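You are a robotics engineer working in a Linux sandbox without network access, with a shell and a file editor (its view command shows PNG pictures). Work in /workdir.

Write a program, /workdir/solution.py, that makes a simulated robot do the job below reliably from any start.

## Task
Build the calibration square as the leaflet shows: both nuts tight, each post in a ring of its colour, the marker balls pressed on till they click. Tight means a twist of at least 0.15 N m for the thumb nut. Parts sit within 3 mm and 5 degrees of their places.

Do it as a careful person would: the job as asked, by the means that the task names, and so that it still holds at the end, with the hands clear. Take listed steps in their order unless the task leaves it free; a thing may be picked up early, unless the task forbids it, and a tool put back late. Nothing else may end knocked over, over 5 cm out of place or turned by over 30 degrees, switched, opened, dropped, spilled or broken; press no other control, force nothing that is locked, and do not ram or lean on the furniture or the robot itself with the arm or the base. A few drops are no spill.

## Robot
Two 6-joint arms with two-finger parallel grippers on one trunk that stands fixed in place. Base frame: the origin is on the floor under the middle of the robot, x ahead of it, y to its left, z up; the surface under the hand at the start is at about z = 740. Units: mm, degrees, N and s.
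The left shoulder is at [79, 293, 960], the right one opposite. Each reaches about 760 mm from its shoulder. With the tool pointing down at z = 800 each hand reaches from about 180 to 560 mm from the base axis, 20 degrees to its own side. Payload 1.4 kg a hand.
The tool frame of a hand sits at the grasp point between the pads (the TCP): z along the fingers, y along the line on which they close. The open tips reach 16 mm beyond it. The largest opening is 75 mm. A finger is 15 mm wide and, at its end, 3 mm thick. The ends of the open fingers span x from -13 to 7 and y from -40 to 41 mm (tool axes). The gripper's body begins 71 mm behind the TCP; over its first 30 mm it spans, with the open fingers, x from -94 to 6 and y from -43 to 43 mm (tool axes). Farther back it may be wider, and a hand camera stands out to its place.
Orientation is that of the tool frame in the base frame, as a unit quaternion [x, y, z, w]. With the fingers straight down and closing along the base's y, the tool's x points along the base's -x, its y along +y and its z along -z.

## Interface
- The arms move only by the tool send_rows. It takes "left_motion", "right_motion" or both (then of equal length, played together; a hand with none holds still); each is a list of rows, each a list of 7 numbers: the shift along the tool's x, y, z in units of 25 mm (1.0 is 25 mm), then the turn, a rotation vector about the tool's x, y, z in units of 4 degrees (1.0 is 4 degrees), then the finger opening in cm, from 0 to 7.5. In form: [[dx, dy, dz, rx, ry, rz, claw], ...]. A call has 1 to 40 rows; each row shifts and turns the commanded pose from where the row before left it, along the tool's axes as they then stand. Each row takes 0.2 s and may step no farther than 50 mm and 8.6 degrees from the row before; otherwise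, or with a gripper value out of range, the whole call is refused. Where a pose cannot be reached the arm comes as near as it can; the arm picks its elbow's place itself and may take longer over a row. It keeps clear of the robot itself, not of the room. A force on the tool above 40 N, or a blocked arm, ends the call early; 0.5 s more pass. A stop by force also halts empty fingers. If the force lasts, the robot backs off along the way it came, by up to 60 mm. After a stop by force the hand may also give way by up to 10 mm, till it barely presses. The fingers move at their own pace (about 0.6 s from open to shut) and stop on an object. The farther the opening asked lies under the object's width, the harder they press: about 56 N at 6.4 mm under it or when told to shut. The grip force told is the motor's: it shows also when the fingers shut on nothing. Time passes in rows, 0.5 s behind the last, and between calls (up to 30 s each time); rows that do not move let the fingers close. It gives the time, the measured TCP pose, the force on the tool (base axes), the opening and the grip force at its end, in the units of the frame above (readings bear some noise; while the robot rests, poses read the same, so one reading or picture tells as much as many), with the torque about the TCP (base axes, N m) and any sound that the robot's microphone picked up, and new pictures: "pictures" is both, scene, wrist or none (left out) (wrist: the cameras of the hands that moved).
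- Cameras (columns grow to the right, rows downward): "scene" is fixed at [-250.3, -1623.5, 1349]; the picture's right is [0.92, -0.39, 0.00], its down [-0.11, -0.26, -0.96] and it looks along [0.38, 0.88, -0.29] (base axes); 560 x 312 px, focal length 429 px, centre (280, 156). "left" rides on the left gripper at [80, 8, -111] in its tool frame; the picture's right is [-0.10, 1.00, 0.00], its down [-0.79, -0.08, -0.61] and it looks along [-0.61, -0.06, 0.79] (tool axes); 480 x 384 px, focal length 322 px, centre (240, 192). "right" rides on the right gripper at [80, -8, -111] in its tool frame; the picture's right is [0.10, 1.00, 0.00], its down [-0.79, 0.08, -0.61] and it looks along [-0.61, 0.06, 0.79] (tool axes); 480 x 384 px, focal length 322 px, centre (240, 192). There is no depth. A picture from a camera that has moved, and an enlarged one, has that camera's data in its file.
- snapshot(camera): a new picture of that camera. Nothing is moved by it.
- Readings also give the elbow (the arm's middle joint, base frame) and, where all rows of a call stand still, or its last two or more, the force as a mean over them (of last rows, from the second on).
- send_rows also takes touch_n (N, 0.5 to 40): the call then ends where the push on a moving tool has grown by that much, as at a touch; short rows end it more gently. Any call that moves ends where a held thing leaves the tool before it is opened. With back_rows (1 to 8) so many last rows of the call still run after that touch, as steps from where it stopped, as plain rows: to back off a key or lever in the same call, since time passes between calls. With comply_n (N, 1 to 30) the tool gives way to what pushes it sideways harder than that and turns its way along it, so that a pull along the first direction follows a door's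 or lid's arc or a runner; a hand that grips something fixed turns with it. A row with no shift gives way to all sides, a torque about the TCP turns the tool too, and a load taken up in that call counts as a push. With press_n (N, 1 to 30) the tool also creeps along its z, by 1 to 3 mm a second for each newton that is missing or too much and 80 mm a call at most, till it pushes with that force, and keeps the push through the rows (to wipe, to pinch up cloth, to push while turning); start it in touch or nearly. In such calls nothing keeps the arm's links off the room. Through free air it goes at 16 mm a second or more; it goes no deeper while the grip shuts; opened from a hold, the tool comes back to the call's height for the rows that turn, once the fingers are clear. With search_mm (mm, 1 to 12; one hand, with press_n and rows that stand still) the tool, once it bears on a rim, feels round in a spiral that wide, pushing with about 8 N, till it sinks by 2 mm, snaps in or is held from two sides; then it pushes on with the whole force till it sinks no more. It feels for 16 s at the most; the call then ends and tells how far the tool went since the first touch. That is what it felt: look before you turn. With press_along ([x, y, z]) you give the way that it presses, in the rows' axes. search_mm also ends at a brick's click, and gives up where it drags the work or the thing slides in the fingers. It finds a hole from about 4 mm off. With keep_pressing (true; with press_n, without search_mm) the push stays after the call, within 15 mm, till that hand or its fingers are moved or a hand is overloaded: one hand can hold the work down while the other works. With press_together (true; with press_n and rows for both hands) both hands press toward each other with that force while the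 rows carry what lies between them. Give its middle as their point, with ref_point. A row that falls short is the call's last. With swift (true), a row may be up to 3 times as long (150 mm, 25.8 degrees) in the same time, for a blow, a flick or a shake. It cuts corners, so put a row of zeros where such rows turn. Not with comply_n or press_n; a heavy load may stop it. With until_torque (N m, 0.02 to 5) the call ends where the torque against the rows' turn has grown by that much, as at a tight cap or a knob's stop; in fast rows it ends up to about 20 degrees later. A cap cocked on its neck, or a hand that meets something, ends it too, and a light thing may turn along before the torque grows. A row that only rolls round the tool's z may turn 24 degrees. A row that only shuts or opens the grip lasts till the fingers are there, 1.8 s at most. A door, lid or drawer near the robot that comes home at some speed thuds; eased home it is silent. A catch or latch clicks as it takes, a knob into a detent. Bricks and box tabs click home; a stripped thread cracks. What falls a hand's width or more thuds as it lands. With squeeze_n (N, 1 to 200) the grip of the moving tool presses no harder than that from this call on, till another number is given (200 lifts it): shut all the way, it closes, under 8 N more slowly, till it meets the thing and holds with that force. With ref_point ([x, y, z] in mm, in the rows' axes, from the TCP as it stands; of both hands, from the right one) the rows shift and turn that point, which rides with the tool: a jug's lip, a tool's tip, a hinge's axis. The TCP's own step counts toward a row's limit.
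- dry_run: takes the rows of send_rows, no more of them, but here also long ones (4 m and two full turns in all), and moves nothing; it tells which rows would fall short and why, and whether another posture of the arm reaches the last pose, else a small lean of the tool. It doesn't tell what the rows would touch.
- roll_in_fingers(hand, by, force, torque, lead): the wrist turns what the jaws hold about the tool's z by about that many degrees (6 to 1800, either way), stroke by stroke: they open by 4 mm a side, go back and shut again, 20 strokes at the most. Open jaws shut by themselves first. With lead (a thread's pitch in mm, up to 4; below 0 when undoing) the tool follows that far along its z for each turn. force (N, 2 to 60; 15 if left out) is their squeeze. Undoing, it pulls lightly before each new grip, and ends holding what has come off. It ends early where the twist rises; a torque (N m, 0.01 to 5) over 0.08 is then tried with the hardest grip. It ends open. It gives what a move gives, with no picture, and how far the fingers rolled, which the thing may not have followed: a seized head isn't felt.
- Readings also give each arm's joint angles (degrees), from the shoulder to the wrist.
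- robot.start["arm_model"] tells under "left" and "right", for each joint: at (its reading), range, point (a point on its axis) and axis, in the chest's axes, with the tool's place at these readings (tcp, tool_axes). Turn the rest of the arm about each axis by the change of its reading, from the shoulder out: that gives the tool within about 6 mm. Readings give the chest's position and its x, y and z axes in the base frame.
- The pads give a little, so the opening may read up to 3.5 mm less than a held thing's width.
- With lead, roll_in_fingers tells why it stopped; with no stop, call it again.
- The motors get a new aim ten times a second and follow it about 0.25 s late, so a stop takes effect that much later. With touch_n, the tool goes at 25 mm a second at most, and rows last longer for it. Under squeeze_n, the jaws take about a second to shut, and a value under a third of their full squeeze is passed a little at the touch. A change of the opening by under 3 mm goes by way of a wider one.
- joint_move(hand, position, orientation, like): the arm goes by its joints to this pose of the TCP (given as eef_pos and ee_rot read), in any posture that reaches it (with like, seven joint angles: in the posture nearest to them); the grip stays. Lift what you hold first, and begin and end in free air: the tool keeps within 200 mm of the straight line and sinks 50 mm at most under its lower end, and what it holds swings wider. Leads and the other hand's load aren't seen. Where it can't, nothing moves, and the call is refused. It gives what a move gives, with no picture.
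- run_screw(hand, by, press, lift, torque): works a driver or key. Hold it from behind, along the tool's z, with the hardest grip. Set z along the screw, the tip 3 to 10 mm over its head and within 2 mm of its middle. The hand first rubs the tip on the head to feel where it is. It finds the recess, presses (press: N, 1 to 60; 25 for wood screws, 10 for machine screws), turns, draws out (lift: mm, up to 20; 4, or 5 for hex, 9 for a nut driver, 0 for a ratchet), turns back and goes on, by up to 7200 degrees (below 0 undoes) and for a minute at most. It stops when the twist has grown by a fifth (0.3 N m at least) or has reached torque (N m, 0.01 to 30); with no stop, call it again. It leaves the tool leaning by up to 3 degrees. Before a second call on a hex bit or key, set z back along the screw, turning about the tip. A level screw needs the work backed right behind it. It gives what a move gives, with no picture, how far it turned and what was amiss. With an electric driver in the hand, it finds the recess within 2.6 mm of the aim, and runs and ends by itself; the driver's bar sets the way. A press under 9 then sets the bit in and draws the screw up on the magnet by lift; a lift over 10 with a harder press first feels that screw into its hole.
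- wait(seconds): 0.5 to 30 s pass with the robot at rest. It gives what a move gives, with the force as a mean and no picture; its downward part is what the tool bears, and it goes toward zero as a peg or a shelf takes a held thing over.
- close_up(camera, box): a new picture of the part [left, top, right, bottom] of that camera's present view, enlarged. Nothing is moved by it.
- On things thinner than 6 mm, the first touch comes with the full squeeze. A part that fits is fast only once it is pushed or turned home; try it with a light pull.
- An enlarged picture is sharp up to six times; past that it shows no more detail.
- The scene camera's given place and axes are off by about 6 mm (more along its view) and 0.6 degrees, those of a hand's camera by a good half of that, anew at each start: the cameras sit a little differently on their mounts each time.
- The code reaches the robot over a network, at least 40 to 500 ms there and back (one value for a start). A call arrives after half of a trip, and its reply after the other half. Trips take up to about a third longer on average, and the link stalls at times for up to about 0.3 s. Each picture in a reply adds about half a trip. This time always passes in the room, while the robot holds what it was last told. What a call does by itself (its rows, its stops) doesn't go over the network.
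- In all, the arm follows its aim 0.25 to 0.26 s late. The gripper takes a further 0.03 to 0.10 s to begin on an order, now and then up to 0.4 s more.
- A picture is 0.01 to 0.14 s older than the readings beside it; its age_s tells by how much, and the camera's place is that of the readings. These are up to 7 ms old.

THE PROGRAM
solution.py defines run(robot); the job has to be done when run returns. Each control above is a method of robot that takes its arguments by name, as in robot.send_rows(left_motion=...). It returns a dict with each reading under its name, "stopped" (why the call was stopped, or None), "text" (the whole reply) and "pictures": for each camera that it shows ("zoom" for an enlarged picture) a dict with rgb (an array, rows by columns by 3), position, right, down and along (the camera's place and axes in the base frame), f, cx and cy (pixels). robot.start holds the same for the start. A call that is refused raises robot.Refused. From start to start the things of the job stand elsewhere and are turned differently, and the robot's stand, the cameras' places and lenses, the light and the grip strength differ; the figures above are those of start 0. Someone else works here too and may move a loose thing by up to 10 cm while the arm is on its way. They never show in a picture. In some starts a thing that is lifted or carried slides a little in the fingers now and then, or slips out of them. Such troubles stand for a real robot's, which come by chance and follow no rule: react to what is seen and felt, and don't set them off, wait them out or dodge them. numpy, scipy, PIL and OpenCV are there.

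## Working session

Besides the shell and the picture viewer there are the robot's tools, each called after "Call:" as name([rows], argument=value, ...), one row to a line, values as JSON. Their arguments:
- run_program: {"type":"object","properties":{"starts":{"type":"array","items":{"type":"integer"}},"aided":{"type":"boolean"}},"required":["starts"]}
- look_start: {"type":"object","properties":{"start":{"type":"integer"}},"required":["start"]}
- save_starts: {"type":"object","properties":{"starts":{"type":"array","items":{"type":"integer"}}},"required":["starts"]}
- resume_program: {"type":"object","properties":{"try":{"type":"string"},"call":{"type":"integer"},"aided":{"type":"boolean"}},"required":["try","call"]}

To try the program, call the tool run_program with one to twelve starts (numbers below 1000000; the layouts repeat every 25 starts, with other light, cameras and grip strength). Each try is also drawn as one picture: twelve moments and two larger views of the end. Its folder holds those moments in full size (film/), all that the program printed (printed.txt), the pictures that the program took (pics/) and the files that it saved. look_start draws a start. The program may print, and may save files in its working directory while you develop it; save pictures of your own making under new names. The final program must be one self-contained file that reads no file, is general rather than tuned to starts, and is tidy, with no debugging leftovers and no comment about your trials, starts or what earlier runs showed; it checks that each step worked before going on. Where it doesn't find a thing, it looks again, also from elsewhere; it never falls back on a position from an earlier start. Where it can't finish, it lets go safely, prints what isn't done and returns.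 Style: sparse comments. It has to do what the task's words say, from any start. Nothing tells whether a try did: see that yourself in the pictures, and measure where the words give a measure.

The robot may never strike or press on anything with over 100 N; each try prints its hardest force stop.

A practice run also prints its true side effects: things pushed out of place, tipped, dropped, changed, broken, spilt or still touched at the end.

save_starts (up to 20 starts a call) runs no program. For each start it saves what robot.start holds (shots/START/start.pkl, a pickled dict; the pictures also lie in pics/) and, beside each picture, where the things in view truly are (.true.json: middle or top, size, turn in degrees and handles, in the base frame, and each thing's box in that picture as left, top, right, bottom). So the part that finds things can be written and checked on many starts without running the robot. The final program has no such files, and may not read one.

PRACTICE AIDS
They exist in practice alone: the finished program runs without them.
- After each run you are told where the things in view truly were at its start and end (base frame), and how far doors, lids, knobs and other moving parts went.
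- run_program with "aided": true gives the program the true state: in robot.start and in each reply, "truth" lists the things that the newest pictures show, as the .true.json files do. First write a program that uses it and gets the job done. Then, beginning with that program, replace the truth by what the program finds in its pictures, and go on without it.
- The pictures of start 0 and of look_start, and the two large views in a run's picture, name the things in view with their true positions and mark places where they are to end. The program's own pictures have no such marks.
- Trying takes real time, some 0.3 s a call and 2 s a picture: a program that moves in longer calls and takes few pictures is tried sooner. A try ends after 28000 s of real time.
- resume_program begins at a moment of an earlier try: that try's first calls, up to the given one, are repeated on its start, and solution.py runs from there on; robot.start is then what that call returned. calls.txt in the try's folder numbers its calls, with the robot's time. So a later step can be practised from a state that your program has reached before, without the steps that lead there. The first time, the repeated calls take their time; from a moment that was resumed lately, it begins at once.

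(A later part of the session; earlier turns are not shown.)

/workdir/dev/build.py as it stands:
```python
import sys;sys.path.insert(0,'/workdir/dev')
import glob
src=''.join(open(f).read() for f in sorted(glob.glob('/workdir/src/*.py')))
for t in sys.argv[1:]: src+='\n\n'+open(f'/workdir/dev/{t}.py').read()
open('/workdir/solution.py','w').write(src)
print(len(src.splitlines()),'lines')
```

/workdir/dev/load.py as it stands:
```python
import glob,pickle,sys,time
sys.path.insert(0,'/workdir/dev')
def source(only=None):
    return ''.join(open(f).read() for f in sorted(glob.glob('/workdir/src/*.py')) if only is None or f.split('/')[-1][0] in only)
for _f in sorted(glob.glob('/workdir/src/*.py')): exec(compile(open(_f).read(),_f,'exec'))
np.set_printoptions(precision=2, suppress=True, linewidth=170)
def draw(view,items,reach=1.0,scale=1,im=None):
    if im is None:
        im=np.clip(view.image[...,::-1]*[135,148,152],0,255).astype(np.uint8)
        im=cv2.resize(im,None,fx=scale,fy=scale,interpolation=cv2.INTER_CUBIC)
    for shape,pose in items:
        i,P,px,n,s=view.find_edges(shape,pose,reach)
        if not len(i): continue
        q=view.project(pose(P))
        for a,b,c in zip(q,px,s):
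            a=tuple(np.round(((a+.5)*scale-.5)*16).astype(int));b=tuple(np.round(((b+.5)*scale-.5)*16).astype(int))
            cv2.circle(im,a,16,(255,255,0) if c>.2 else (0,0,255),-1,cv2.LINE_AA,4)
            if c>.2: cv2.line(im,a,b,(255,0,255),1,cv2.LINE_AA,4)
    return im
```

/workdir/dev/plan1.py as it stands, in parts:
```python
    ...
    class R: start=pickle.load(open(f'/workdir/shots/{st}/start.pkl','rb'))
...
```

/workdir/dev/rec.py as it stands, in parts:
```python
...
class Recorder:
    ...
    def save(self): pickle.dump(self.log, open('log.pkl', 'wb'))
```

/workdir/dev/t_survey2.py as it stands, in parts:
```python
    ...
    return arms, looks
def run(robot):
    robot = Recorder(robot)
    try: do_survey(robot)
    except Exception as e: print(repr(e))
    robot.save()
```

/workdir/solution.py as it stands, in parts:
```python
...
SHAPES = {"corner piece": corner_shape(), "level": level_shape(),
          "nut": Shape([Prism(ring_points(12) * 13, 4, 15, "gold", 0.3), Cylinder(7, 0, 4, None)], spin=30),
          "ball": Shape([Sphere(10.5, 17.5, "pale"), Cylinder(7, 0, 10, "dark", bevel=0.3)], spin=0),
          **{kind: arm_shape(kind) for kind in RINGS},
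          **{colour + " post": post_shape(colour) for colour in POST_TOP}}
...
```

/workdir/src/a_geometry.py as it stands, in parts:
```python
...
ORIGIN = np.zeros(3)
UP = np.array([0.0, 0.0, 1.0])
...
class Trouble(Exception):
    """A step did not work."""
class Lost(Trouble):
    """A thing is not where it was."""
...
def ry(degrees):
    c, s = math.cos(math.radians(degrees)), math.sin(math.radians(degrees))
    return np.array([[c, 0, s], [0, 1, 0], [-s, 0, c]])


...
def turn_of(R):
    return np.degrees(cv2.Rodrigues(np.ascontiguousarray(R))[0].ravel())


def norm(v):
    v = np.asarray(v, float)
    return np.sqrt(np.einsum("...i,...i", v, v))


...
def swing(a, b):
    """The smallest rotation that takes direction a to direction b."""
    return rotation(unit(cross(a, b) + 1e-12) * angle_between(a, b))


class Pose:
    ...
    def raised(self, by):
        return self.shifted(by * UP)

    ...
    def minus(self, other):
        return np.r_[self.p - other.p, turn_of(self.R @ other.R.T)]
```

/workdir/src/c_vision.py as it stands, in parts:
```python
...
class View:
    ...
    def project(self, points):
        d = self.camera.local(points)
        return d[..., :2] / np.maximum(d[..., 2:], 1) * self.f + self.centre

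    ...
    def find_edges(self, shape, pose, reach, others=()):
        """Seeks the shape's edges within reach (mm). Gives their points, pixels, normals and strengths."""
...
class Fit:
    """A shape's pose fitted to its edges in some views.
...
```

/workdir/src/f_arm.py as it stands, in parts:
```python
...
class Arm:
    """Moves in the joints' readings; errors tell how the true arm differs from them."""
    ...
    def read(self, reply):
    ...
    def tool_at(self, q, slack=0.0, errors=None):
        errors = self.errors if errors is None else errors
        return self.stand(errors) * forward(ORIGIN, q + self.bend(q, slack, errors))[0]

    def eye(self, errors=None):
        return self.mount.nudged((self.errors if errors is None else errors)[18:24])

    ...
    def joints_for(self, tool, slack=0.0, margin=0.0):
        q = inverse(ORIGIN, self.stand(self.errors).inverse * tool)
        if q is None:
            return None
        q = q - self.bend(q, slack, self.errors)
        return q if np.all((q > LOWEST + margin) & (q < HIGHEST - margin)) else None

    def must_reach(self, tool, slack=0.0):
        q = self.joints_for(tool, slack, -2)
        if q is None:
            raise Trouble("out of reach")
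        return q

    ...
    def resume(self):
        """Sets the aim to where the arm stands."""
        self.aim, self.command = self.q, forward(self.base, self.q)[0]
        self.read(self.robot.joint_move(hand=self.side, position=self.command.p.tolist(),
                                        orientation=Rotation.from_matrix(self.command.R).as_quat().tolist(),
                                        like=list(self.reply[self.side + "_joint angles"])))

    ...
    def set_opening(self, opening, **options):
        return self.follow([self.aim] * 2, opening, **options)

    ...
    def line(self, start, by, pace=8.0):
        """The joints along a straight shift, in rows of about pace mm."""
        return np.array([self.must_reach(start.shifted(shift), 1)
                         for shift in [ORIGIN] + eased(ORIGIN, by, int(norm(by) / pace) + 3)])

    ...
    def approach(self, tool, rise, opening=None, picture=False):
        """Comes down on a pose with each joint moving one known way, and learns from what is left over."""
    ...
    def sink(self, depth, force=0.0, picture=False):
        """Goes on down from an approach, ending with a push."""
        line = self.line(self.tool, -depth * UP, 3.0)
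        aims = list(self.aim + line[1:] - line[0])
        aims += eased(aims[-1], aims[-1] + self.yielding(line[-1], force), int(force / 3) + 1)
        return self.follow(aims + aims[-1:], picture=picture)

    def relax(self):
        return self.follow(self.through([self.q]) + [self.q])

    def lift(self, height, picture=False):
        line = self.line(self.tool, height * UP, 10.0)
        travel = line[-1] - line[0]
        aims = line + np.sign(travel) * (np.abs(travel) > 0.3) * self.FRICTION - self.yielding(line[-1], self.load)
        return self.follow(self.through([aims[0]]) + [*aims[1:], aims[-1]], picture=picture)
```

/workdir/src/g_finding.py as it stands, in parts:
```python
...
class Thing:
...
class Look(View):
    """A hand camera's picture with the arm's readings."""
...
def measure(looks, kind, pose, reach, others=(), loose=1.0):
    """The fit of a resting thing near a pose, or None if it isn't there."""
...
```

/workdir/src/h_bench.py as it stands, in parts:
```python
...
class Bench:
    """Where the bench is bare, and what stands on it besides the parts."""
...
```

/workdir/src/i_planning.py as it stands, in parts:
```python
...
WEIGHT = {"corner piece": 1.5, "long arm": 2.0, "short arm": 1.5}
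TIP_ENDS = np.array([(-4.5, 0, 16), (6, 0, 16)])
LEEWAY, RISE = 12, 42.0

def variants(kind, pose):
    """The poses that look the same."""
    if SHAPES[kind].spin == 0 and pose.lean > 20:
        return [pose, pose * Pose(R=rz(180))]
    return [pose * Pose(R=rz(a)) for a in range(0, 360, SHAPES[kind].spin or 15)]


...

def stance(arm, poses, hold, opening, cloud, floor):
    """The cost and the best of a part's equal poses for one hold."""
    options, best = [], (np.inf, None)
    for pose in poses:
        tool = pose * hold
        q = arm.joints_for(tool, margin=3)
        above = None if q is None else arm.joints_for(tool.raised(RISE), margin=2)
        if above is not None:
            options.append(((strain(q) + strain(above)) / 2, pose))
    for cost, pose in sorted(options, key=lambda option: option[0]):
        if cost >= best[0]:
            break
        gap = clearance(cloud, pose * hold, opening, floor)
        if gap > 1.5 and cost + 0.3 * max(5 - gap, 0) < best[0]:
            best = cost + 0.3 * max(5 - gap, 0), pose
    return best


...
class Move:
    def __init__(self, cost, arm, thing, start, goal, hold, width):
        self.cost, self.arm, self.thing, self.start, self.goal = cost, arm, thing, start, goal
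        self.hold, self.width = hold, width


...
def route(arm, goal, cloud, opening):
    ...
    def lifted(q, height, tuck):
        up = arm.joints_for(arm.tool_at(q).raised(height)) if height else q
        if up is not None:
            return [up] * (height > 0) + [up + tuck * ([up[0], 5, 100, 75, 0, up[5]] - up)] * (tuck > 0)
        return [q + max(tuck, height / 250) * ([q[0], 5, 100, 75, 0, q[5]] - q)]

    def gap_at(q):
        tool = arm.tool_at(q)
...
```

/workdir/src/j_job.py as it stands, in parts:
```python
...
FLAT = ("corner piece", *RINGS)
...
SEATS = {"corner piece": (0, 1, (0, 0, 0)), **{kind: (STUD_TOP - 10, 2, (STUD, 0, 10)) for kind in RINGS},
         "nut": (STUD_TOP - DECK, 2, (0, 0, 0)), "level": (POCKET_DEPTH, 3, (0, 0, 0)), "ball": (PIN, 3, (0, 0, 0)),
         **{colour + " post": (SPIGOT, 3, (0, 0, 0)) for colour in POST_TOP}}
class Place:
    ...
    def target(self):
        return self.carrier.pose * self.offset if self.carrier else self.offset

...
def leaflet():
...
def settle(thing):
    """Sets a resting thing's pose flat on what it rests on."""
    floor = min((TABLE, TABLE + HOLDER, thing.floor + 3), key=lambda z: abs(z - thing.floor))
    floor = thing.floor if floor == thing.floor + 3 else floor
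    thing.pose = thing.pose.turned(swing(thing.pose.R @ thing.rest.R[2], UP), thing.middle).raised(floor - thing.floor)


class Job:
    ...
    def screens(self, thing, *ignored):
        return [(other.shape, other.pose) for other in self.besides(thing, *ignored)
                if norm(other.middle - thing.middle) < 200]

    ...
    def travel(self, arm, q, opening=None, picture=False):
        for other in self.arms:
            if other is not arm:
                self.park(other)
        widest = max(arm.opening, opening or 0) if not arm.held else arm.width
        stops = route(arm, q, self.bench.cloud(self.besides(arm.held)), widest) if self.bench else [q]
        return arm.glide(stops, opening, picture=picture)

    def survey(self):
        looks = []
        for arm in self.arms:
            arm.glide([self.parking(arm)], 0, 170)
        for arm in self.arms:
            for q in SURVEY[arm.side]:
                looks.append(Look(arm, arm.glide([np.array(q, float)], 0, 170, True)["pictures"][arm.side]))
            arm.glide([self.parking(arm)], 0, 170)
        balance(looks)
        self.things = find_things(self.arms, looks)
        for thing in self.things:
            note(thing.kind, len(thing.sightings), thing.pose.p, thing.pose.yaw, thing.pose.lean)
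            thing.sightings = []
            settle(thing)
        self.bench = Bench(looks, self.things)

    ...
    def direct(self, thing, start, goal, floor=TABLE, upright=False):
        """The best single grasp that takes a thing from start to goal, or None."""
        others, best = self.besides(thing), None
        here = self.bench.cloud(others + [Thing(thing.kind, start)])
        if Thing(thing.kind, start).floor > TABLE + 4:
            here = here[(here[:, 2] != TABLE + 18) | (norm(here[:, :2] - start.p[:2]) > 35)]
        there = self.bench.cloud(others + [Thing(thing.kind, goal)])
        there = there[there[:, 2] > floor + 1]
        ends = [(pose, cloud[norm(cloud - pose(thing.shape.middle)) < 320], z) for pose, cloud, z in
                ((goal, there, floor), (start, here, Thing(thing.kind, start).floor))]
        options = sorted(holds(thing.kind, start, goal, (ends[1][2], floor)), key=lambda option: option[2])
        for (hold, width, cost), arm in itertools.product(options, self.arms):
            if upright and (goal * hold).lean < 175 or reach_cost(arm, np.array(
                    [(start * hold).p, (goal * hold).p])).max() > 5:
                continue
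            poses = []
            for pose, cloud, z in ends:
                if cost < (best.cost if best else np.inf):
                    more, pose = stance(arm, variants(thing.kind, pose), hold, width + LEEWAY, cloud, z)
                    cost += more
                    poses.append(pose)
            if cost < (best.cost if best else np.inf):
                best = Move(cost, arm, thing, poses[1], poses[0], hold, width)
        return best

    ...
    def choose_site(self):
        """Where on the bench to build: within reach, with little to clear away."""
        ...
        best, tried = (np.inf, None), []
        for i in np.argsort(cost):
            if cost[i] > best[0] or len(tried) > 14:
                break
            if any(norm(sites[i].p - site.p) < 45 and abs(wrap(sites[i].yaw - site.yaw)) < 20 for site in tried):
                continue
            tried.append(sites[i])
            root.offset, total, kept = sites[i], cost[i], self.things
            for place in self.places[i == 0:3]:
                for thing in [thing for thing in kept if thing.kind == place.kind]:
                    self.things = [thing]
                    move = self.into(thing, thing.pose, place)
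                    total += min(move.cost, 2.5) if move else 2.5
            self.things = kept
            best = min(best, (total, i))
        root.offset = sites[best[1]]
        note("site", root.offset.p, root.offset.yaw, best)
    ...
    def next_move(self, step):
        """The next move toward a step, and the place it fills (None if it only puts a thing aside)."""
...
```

```bash
cd /workdir/dev; sed -i 's/self.places\[i == 0:3\]/self.places[0 if i else 1:3]/' ../src/j_job.py; export OMP_NUM_THREADS=1; (timeout 500 python plan1.py 0 1 4 > /tmp/a.txt 2>&1 & timeout 500 python plan1.py 6 13 17 > /tmp/b.txt 2>&1; wait; cat /tmp/a.txt /tmp/b.txt)
```

```text
Traceback (most recent call last):
  File "/workdir/dev/plan1.py", line 14, in <module>
    job=job_for(st);t0=time.time();job.choose_site();print(st,'site %.1fs'%(time.time()-t0));n=0;out=[]
                                   ~~~~~~~~~~~~~~~^^
  File "/workdir/src/j_job.py", line 223, in choose_site
    note("site", root.offset.p, root.offset.yaw, best)
    ^^^^
NameError: name 'note' is not defined. Did you mean: 'None'?
Traceback (most recent call last):
  File "/workdir/dev/plan1.py", line 14, in <module>
    job=job_for(st);t0=time.time();job.choose_site();print(st,'site %.1fs'%(time.time()-t0));n=0;out=[]
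                                   ~~~~~~~~~~~~~~~^^
  File "/workdir/src/j_job.py", line 223, in choose_site
    note("site", root.offset.p, root.offset.yaw, best)
    ^^^^
NameError: name 'note' is not defined. Did you mean: 'None'?
```

```bash
cd /workdir/dev; cat > note.py <<'EOF'
def note(*a):
    print('   ', *[np.round(x, 2).tolist() if isinstance(x, (float, np.ndarray)) else x for x in a], flush=True)
EOF
echo "exec(open('/workdir/dev/note.py').read())" >> load.py; sed -i '/^def note/d' plan1.py; export OMP_NUM_THREADS=1; (timeout 500 python plan1.py 0 1 4 > /tmp/a.txt 2>&1 & timeout 500 python plan1.py 6 13 17 > /tmp/b.txt 2>&1; wait; cat /tmp/a.txt /tmp/b.txt)
```

```text
    site [230.0, -40.0, 740.0] -90.0 (np.float64(10.465603061341117), np.int64(331))
0 site 0.9s
Traceback (most recent call last):
  File "/workdir/dev/plan1.py", line 21, in <module>
    q=arm.must_reach(b.raised(RISE));s2=route(arm,q,job.bench.cloud(job.besides(m.thing)),m.width);arm.aim=q;arm.held=None
                                        ~~~~~^^^^^^^^^^^^^^^^^^^^^^^^^^^^^^^^^^^^^^^^^^^^^^^^^^^^^
  File "/workdir/src/i_planning.py", line 119, in route
    stops = [start, *lifted(start, rises[0], tuck), *lifted(goal, rises[1], tuck)[::-1], goal]
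                     ~~~~~~^^^^^^^^^^^^^^^^^^^^^^^
  File "/workdir/src/i_planning.py", line 106, in lifted
    return [up] * (height > 0) + [up + tuck * ([up[0], 5, 100, 75, 0, up[5]] - up)] * (tuck > 0)
           ~~~~~^~~~~~~~~~~~~~
TypeError: can't multiply sequence by non-int of type 'numpy.bool'
    site [490.0, -300.0, 740.0] 105.0 (np.float64(15.336254408538075), np.int64(9680))
6 site 1.0s
Traceback (most recent call last):
  File "/workdir/dev/plan1.py", line 21, in <module>
    q=arm.must_reach(b.raised(RISE));s2=route(arm,q,job.bench.cloud(job.besides(m.thing)),m.width);arm.aim=q;arm.held=None
                                        ~~~~~^^^^^^^^^^^^^^^^^^^^^^^^^^^^^^^^^^^^^^^^^^^^^^^^^^^^^
  File "/workdir/src/i_planning.py", line 119, in route
    stops = [start, *lifted(start, rises[0], tuck), *lifted(goal, rises[1], tuck)[::-1], goal]
                     ~~~~~~^^^^^^^^^^^^^^^^^^^^^^^
  File "/workdir/src/i_planning.py", line 106, in lifted
    return [up] * (height > 0) + [up + tuck * ([up[0], 5, 100, 75, 0, up[5]] - up)] * (tuck > 0)
           ~~~~~^~~~~~~~~~~~~~
TypeError: can't multiply sequence by non-int of type 'numpy.bool'
```

```bash
cd /workdir/dev; python - <<'EOF'
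p='/workdir/src/i_planning.py';s=open(p).read()
s=s.replace('''        up = arm.joints_for(arm.tool_at(q).raised(height)) if height else q
        if up is not None:
            return [up] * (height > 0) + [up + tuck * ([up[0], 5, 100, 75, 0, up[5]] - up)] * (tuck > 0)
        return [q + max(tuck, height / 250) * ([q[0], 5, 100, 75, 0, q[5]] - q)]
''','''        up = arm.joints_for(arm.tool_at(q).raised(height)) if height else q
        if up is None:
            up, tuck = q, max(tuck, height / 250)
        stops = [] if up is q else [up]
        return stops + [up + tuck * ([up[0], 5, 100, 75, 0, up[5]] - up)] if tuck else stops
''')
open(p,'w').write(s)
EOF
export OMP_NUM_THREADS=1; (timeout 500 python plan1.py 0 1 4 > /tmp/a.txt 2>&1 & timeout 500 python plan1.py 6 13 17 > /tmp/b.txt 2>&1; wait; cat /tmp/a.txt /tmp/b.txt)
```

```text
    site [230.0, -40.0, 740.0] -90.0 (np.float64(10.465603061341117), np.int64(331))
0 site 0.9s
*short:l t0 c0.3 | corne:l t0 c0.0 | longa:l t12 c0.6 | short:l t24 c2.8 | nut:l t0 c0.0 | nut:l t0 c0.0 | level:l t0 c0.1 | level:r t12 c0.3 | bluep:r t0 c0.3 | goldp:r t0 c0.3 | goldp:r t0 c0.3 | redpo:r t0 c0.3 | bluep:r t0 c0.3 | redpo:r t0 c0.3 | ball:r t12 c0.7 | ball:r t0 c0.1 | ball:r t0 c0.0 | ball:r t0 c0.0 | ball:r t0 c0.0 | ball:r t0 c0.1 3s
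    site [410.0, -100.0, 740.0] 135.0 (np.float64(10.53930891768996), np.int64(6946))
1 site 0.8s
corne:r t12 c0.7 | short:r t0 c0.1 | longa:r t0 c0.2 | nut:l t0 c0.1 | *nut:l t24 c0.6 | nut:r t0 c0.1 | level:l t12 c0.2 | level:r t12 c0.3 | redpo:r t0 c0.4 | goldp:r t0 c0.3 | goldp:r t0 c0.3 | bluep:r t0 c0.3 | bluep:r t0 c0.3 | redpo:r t0 c0.3 | ball:r t0 c0.1 | ball:r t0 c0.0 | ball:r t0 c0.0 | ball:r t0 c0.0 | ball:r t0 c0.0 | ball:r t0 c0.0 3s
    site [270.0, -80.0, 740.0] -60.0 (np.float64(16.29873723247368), np.int64(1773))
4 site 1.1s
corne:r t0 c0.2 | short:l t0 c0.2 | *ball:r t0 c0.0 | longa:r t24 c1.4 | nut:l t0 c0.0 | *nut:l t24 c0.6 | nut:r t0 c0.0 | level:l t0 c0.1 | level:r t12 c0.3 | redpo:r t36 c1.4 | bluep:r t12 c0.7 | goldp:r t12 c0.6 | goldp:r t0 c0.7 | bluep:r t0 c0.3 | redpo:r t0 c0.3 | ball:r t0 c0.0 | ball:r t0 c0.0 | ball:r t0 c0.0 | ball:r t24 c2.2 | ball:r t0 c0.0 | ball:r t0 c0.0 3s
    site [490.0, -300.0, 740.0] 105.0 (np.float64(15.336254408538075), np.int64(9680))
6 site 1.0s
*longa:r t0 c0.1 | corne:r t0 c0.1 | longa:r t0 c0.1 | short:r t12 c0.3 | *nut:l t0 c0.1 | nut:r t0 c0.0 | *nut:l t12 c0.5 | nut:r t0 c0.0 | level:r t0 c0.0 | level:r t0 c0.1 | redpo:r t24 c0.8 | goldp:r t12 c0.8 | goldp:r t0 c0.4 | redpo:r t0 c0.3 | bluep:r t0 c0.3 | bluep:r t0 c0.3 | ball:r t36 c1.1 | ball:r t36 c1.1 | ball:r t0 c0.0 | ball:r t0 c0.0 | ball:r t0 c0.0 | ball:r t0 c0.0 4s
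    site [270.0, -60.0, 740.0] -15.0 (np.float64(8.394798349410374), np.int64(1800))
13 site 0.8s
corne:r t0 c0.1 | longa:r t12 c0.9 | short:l t0 c0.1 | nut:l t0 c0.0 | nut:r t0 c0.0 | level:r t0 c0.1 | level:l t24 c0.7 | goldp:r t0 c0.3 | bluep:r t0 c0.3 | goldp:r t0 c0.4 | bluep:r t0 c0.3 | redpo:r t0 c0.3 | redpo:r t0 c0.3 | ball:r t24 c0.6 | ball:l t0 c0.0 | ball:r t0 c0.0 | ball:r t0 c0.0 | ball:r t0 c0.1 | ball:r t0 c0.1 2s
    site [370.0, 160.0, 740.0] -90.0 (np.float64(40.609647838073045), np.int64(5779))
17 site 1.3s
*level:l t0 c0.1 | corne:l t0 c0.2 | *ball:r t0 c0.0 | Trouble('cannot get hold of the short arm') 3s
```

```bash
cd /workdir && python - <<'EOF'
p='/workdir/src/i_planning.py';s=open(p).read()
s=s.replace("def stance(arm, poses, hold, opening, cloud, floor):","def stance(arm, poses, hold, opening, rise, cloud, floor):").replace("tool.raised(RISE), margin=2","tool.raised(rise), margin=2")
s=s.replace("LEEWAY, RISE = 12, 42.0","LEEWAY = 13")
s=s.replace('''    def __init__(self, cost, arm, thing, start, goal, hold, width):
        self.cost, self.arm, self.thing, self.start, self.goal = cost, arm, thing, start, goal
        self.hold, self.width = hold, width
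''','''    def __init__(self, cost, arm, thing, start, goal, hold, width, rise):
        self.cost, self.arm, self.thing, self.start, self.goal = cost, arm, thing, start, goal
        self.hold, self.width, self.rise = hold, width, rise
''')
open(p,'w').write(s)
p='/workdir/src/j_job.py';s=open(p).read()
s=s.replace('''            poses = []
            for pose, cloud, z in ends:
                if cost < (best.cost if best else np.inf):
                    more, pose = stance(arm, variants(thing.kind, pose), hold, width + LEEWAY, cloud, z)
''','''            poses = []
            rise = max(SEATS[thing.kind][0] + 28, 36, *[
                pose(thing.shape.corners)[:, 2].max() - (pose * hold)(TIP_ENDS)[:, 2].min() + 20 for pose in (start, goal)])
            for pose, cloud, z in ends:
                if cost < (best.cost if best else np.inf):
                    more, pose = stance(arm, variants(thing.kind, pose), hold, width + LEEWAY, rise, cloud, z)
''').replace("poses[0], hold, width)","poses[0], hold, width, rise)")
open(p,'w').write(s)
EOF
sed -i 's/raised(RISE)/raised(m.rise)/g' dev/plan1.py
cat > src/k_handling.py <<'EOF'

    # ------------------------------------------------------------ handling

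    def look(self, arm, reply):
        return Look(arm, reply["pictures"][arm.side])

    def pick(self, move):
        arm, thing, hold = move.arm, move.thing, move.hold
        thing.pose = move.start
        tool = thing.pose * hold
        self.travel(arm, arm.must_reach(tool.raised(move.rise)), move.width + LEEWAY)
        look = self.look(arm, arm.approach(tool.raised(move.rise - 10), 10, picture=True))
        fit = measure([look], thing.kind, thing.pose, 5, self.screens(thing), 0.15)
        show(look, [(thing.shape, fit.pose if fit else thing.pose)])
        if not fit:
            raise Lost(thing.kind)
        note("seen", fit.pose.minus(thing.pose), fit.support, fit.count)
        thing.pose = without_spin(thing, fit.pose, thing.pose)
        settle(thing)
        tool = thing.pose * hold
        for _ in range(3):
            arm.approach(tool, move.rise - 10)
            miss = tool.inverse * arm.tool
            note("grasp miss", miss.p, turn_of(miss.R))
            if np.all(np.abs(miss.p) < [2.0, 3.0, 2.0]):
                break
            arm.lift(move.rise - 10)
        arm.set_opening(0)
        miss = tool.inverse * arm.tool
        note("closed", arm.width, arm.reply[arm.side + "_grasp_force"], miss.p, turn_of(miss.R))
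        if not move.width - 4.5 < arm.width < move.width + 2:
            raise Trouble("missed the " + thing.kind)
        arm.grip = (hold * Pose(miss.p * [1, 0, 1], ry(turn_of(miss.R)[1]))).inverse
        arm.held, arm.load = thing, WEIGHT.get(thing.kind, 0.0)
        want = arm.tool.raised(move.rise)
        arm.lift(move.rise)
        note("lifted", arm.tool.minus(want), arm.force, arm.width)

    def see_grip(self, arm, look):
        """Measures how the held thing sits in the fingers."""
        thing = arm.held
        pose = look.tool * arm.grip
        fit = Fit([look], thing.shape, pose, [0.7, 0.7, 0.7, 0.3, 0.6, 10 if thing.kind == "nut" else 0.7], 2.5,
                  frame=look.tool.R)
        note("grip", np.kron(np.eye(2), look.tool.R.T) @ fit.pose.minus(pose), fit.support, fit.count, fit.shown)
        arm.grip = look.tool.inverse * without_spin(thing, fit.pose, pose)
        look.screens.append((thing.shape, fit.pose))
        return fit

    def see_carrier(self, look, place):
        """Measures a part of the square, and takes the rest of the square along with it."""
        thing = place.thing
        spread = [5, 5, 0.3, 0.1, 0.1, 2] if thing.kind in FLAT else [5, 5, 0.2, 0.5, 0.5, 0.1]
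        fit = Fit([look], thing.shape, thing.pose, spread, 4, self.screens(thing, look.arm.held))
        note("carrier", fit.pose.minus(thing.pose), fit.support, fit.count, fit.shown)
        if fit.support < 0.6 or fit.count < 30:
            raise Lost(thing.kind)
        change = fit.pose * thing.pose.inverse
        for other in self.places:
            if other.thing and (other.carrier is place or other.carrier and other.carrier.carrier is place):
                other.thing.pose = change * other.thing.pose
        thing.pose = fit.pose
        return fit

    def put(self, move, place):
        arm, thing, goal = move.arm, move.thing, move.goal
        depth, force, key = SEATS[thing.kind] if place else (0, 1, ORIGIN)
        tool = goal * arm.grip.inverse
        self.travel(arm, arm.must_reach(tool.raised(depth + 26)))
        look = self.look(arm, arm.approach(tool.raised(depth + 16), 10, picture=True))
        fits = [(thing.shape, self.see_grip(arm, look).pose)]
        if place and place.carrier:
            spin = place.target.inverse * goal
            fits.append((place.carrier.thing.shape, self.see_carrier(look, place.carrier).pose))
            goal = place.target * spin
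        del look.screens[-1]
        show(look, fits)
        tool = goal * arm.grip.inverse
        for attempt in range(4):
            for _ in range(5):
                arm.approach(tool.raised(depth + 2.5), 12)
                miss = (arm.tool * arm.grip)(key) - goal(key) - (depth + 2.5) * UP
                note("  hover", miss, turn_of(arm.tool.R @ tool.R.T))
                if norm(miss[:2]) < (0.55 if depth else 2.5):
                    break
            reply = arm.sink(depth + 2.5 + miss[2], force, picture=True)
            miss = (arm.tool * arm.grip)(key) - goal(key)
            note("  sunk", miss, turn_of(arm.tool.R @ tool.R.T), arm.force, extras(reply))
            look = self.look(arm, reply)
            show(look, [(thing.shape, look.tool * arm.grip)] + fits[1:])
            if miss[2] < 2.5:
                break
            arm.lift(depth + 8 - miss[2])
        else:
            raise Trouble("it does not go in")
        return goal

    def let_go(self, move, place, goal):
        arm, thing = move.arm, move.thing
        arm.relax()
        arm.set_opening(move.width + LEEWAY - 3)
        thing.pose, arm.held, arm.load = goal, None, 0.0
        if place:
            place.thing = thing
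        look = self.look(arm, arm.lift(move.rise - 5, picture=True))
        fit = Fit([look], thing.shape, goal, [3, 3, 2, 1, 1, 3], 4, self.screens(thing))
        note("left at", fit.pose.minus(goal), fit.support, fit.count, fit.shown)
        show(look, [(thing.shape, fit.pose)])


def without_spin(thing, pose, before):
    """The pose, but for a round thing turned about its own axis as it was before."""
    return Pose(pose.p, swing(before.R[:, 2], pose.R[:, 2]) @ before.R) if thing.shape.spin <= 30 else pose
EOF
cat > dev/hooks.py <<'EOF'
import traceback, json
SHOWN = [0]
def extras(reply):
    return {k: v for k, v in reply.items() if not k.startswith(('left_', 'right_', 'chest')) and k not in ('text', 'pictures', 'stopped', 'truth')}
def show(view, items, scale=2):
    im = np.clip(view.image[..., ::-1] * [135, 148, 152], 0, 255).astype(np.uint8)
    im = cv2.resize(im, None, fx=scale, fy=scale, interpolation=cv2.INTER_CUBIC)
    for shape, pose in items:
        i, P, px, n, s = view.find_edges(shape, pose, 1.0)
        for a, b, c in zip(view.project(pose(P)), px, s):
            a = tuple(np.round(((a + .5) * scale - .5) * 16).astype(int)); b = tuple(np.round(((b + .5) * scale - .5) * 16).astype(int))
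            cv2.circle(im, a, 14, (255, 255, 0) if c > .2 else (0, 0, 255), -1, cv2.LINE_AA, 4)
            if c > .2: cv2.line(im, a, b, (255, 0, 255), 1, cv2.LINE_AA, 4)
    SHOWN[0] += 1; cv2.imwrite('v%03d.jpg' % SHOWN[0], cv2.rotate(im, cv2.ROTATE_180)); note('[v%03d]' % SHOWN[0])
    pickle.dump((view.arm.side, np.round(view.image * view.arm.white).astype(np.uint8), view.arm.white, view.f, view.centre, pz(view.camera), pz(view.tool), view.width,
                 [([k for k, s in SHAPES.items() if s is shape][:1], pz(pose)) for shape, pose in items]), open('v%03d.pkl' % SHOWN[0], 'wb'))
def pz(P): return None if P is None else (P.p, P.R)
def zp(z): return None if z is None else Pose(*z)
def state(job, move=None, place=None):
    T = job.things
    return dict(arms=[{**{k: v for k, v in a.__dict__.items() if k not in ('robot', 'reply', 'held') and not isinstance(v, Pose)},
                       'poses': {k: pz(v) for k, v in a.__dict__.items() if isinstance(v, Pose)}, 'held': T.index(a.held) if a.held else None} for a in job.arms],
                things=[(t.kind, pz(t.pose)) for t in T], bench=job.bench.__dict__, site=pz(job.places[0].offset),
                places=[{**{k: v for k, v in p.__dict__.items() if isinstance(v, (bool, int, float))}, 'thing': T.index(p.thing) if p.thing else None} for p in job.places],
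                move=move and (job.arms.index(move.arm), T.index(move.thing), pz(move.start), pz(move.goal), pz(move.hold), move.width, move.rise),
                place=job.places.index(place) if place else None)
def checkpoint(job, move=None, place=None):
    n = len(job.robot.log) - 1 + job.robot.base; pickle.dump(state(job, move, place), open('ck%d.pkl' % n, 'wb')); note('== call', n, 't', job.robot.log[-1][2]['time_s'])
def restore(robot, path):
    S = pickle.load(open(path, 'rb')); job = Job.__new__(Job); job.robot = robot; job.steps = leaflet(); job.places = [p for s in job.steps for p in s]
    job.things = T = [Thing(k, zp(z)) for k, z in S['things']]; job.bench = Bench.__new__(Bench); job.bench.__dict__ = S['bench']; job.places[0].offset = zp(S['site']); job.arms = []
    for p, d in zip(job.places, S['places']): p.__dict__.update(d); p.thing = None if d['thing'] is None else T[d['thing']]
    for d in S['arms']:
        a = Arm.__new__(Arm); a.__dict__.update(d); a.__dict__.update({k: zp(z) for k, z in d['poses'].items()}); a.held = None if d['held'] is None else T[d['held']]; a.robot = robot; a.reply = robot.start; job.arms.append(a)
    m = S['move']
    return job, m and Move(0, job.arms[m[0]], T[m[1]], zp(m[2]), zp(m[3]), zp(m[4]), m[5], m[6]), None if S['place'] is None else job.places[S['place']]
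def begin(robot, resume=None):
    robot = Recorder(robot); robot.base = 0
    if resume and robot.start['time_s'] > 5:
        robot.base = resume[1]
        return restore(robot, '/workdir/runs/%s/ck%d.pkl' % resume)
    job = Job(robot); job.survey(); job.choose_site(); return job, None, None
EOF
cat > dev/t_a.py <<'EOF'
def run(robot):
    job, move, place = begin(robot)
    try:
        for step in job.steps[:3]:
            while any(not p.thing for p in step):
                checkpoint(job)
                move, place = job.next_move(step)
                note('MOVE', move.thing.kind, move.arm.side, 'place' if place else 'aside', move.start.p, move.goal.p, move.cost, 180 - (move.start * move.hold).lean)
                job.pick(move)
                checkpoint(job, move, place)
                if place and place.kind == 'nut': return
                goal = job.put(move, place)
                job.let_go(move, place, goal)
    except Exception: print(traceback.format_exc()[-600:])
    finally: job.robot.save()
EOF
sed -i 's/^def run(robot)/def run(robot)/' dev/t_a.py; python dev/build.py rec note hooks t_a; cd dev; export OMP_NUM_THREADS=1; python plan1.py 0 13 | cut -c1-400
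```

```text
1656 linesTraceback (most recent call last):
  File "/workdir/dev/plan1.py", line 1, in <module>
    from replay import *
  File "/workdir/dev/replay.py", line 1, in <module>
    from load import *
  File "/workdir/dev/load.py", line 5, in <module>
    for _f in sorted(glob.glob('/workdir/src/*.py')): exec(compile(open(_f).read(),_f,'exec'))
                                                           ~~~~~~~^^^^^^^^^^^^^^^^^^^^^^^^^^^
  File "/workdir/src/k_handling.py", line 4
    def look(self, arm, reply):
IndentationError: unexpected indent
```

```bash
cd /workdir && ls -la . src dev && wc -l src/*.py
```

```text
.:
total 116
drwxr-xr-x  8 agent agent  4096 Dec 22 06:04 .
drwxr-xr-x 22 root  root   4096 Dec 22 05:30 ..
drwxr-xr-x  2 agent agent  4096 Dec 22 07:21 dev
drwxr-xr-x  2 agent agent  4096 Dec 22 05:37 pics
drwxr-xr-x 36 agent agent  4096 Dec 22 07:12 runs
drwxr-xr-x 22 agent agent  4096 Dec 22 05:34 shots
-rw-r--r--  1 agent agent 81415 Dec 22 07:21 solution.py
drwxr-xr-x  2 agent agent  4096 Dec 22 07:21 src
drwxr-xr-x  3 agent agent  4096 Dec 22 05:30 start0

dev:
total 3088
drwxr-xr-x 2 agent agent   4096 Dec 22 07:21 .
drwxr-xr-x 8 agent agent   4096 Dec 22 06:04 ..
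-rw-r--r-- 1 agent agent   5032 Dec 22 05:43 ba0.py
-rw-r--r-- 1 agent agent    285 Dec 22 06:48 build.py
-rw-r--r-- 1 agent agent 503826 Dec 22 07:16 cache_0.pkl
-rw-r--r-- 1 agent agent 480738 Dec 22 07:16 cache_1.pkl
-rw-r--r-- 1 agent agent 502338 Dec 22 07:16 cache_13.pkl
-rw-r--r-- 1 agent agent 502362 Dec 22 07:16 cache_17.pkl
-rw-r--r-- 1 agent agent 500082 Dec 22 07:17 cache_4.pkl
-rw-r--r-- 1 agent agent 480162 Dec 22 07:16 cache_6.pkl
-rw-r--r-- 1 agent agent   1100 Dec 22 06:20 cal1.py
-rw-r--r-- 1 agent agent   3916 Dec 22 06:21 cal2.py
-rw-r--r-- 1 agent agent    888 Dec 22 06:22 cal3.py
-rw-r--r-- 1 agent agent   1605 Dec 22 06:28 cal4.py
-rw-r--r-- 1 agent agent   3685 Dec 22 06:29 cal5.py
-rw-r--r-- 1 agent agent   1370 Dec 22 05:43 col0.py
-rw-r--r-- 1 agent agent   1003 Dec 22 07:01 col1.py
-rw-r--r-- 1 agent agent   2055 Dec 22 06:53 det1.py
-rw-r--r-- 1 agent agent   1137 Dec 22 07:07 det2.py
-rw-r--r-- 1 agent agent    282 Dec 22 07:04 det3.py
-rw-r--r-- 1 agent agent   3442 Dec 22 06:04 dims.py
-rw-r--r-- 1 agent agent   2374 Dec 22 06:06 dims2.py
-rw-r--r-- 1 agent agent    184 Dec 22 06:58 ext.py
-rw-r--r-- 1 agent agent   1570 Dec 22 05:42 fk0.py
-rw-r--r-- 1 agent agent   1268 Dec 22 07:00 gm.py
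-rw-r--r-- 1 agent agent   1147 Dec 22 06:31 hand1.py
-rw-r--r-- 1 agent agent   1762 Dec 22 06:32 hand2.py
-rw-r--r-- 1 agent agent   3656 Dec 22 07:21 hooks.py
-rw-r--r-- 1 agent agent    608 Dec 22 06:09 j1.py
-rw-r--r-- 1 agent agent    592 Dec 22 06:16 j2.py
-rw-r--r-- 1 agent agent   1050 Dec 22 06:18 j3.py
-rw-r--r-- 1 agent agent   2321 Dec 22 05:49 kin.py
-rw-r--r-- 1 agent agent   1327 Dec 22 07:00 lean.py
-rw-r--r-- 1 agent agent    902 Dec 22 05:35 lib0.py
-rw-r--r-- 1 agent agent   1095 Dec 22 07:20 load.py
-rw-r--r-- 1 agent agent    763 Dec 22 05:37 mont.py
-rw-r--r-- 1 agent agent    127 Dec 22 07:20 note.py
-rw-r--r-- 1 agent agent   1470 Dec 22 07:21 plan1.py
-rw-r--r-- 1 agent agent    697 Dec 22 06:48 rec.py
-rw-r--r-- 1 agent agent   1802 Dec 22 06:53 replay.py
-rw-r--r-- 1 agent agent    738 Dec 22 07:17 sag.py
-rw-r--r-- 1 agent agent   1512 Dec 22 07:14 surv.py
-rw-r--r-- 1 agent agent   3220 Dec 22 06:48 surv_opt.py
-rw-r--r-- 1 agent agent   3220 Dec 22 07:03 surv_optL.py
-rw-r--r-- 1 agent agent   3234 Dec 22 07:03 surv_optR.py
-rw-r--r-- 1 agent agent    707 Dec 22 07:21 t_a.py
-rw-r--r-- 1 agent agent    928 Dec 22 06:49 t_survey.py
-rw-r--r-- 1 agent agent   1362 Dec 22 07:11 t_survey2.py

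src:
total 108
drwxr-xr-x 2 agent agent  4096 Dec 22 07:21 .
drwxr-xr-x 8 agent agent  4096 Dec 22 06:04 ..
-rw-r--r-- 1 agent agent  3167 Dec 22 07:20 a_geometry.py
-rw-r--r-- 1 agent agent  7074 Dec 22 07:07 b_shapes.py
-rw-r--r-- 1 agent agent  8901 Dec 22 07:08 c_vision.py
-rw-r--r-- 1 agent agent  2762 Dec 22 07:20 d_parts.py
-rw-r--r-- 1 agent agent  2715 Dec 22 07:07 e_kinematics.py
-rw-r--r-- 1 agent agent  9119 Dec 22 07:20 f_arm.py
-rw-r--r-- 1 agent agent 12392 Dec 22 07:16 g_finding.py
-rw-r--r-- 1 agent agent  4734 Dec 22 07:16 h_bench.py
-rw-r--r-- 1 agent agent  6518 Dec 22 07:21 i_planning.py
-rw-r--r-- 1 agent agent 13308 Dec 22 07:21 j_job.py
-rw-r--r-- 1 agent agent  5530 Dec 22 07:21 k_handling.py
  129 src/a_geometry.py
  151 src/b_shapes.py
  167 src/c_vision.py
   57 src/d_parts.py
   54 src/e_kinematics.py
  180 src/f_arm.py
  247 src/g_finding.py
   98 src/h_bench.py
  134 src/i_planning.py
  245 src/j_job.py
  113 src/k_handling.py
 1575 total
```

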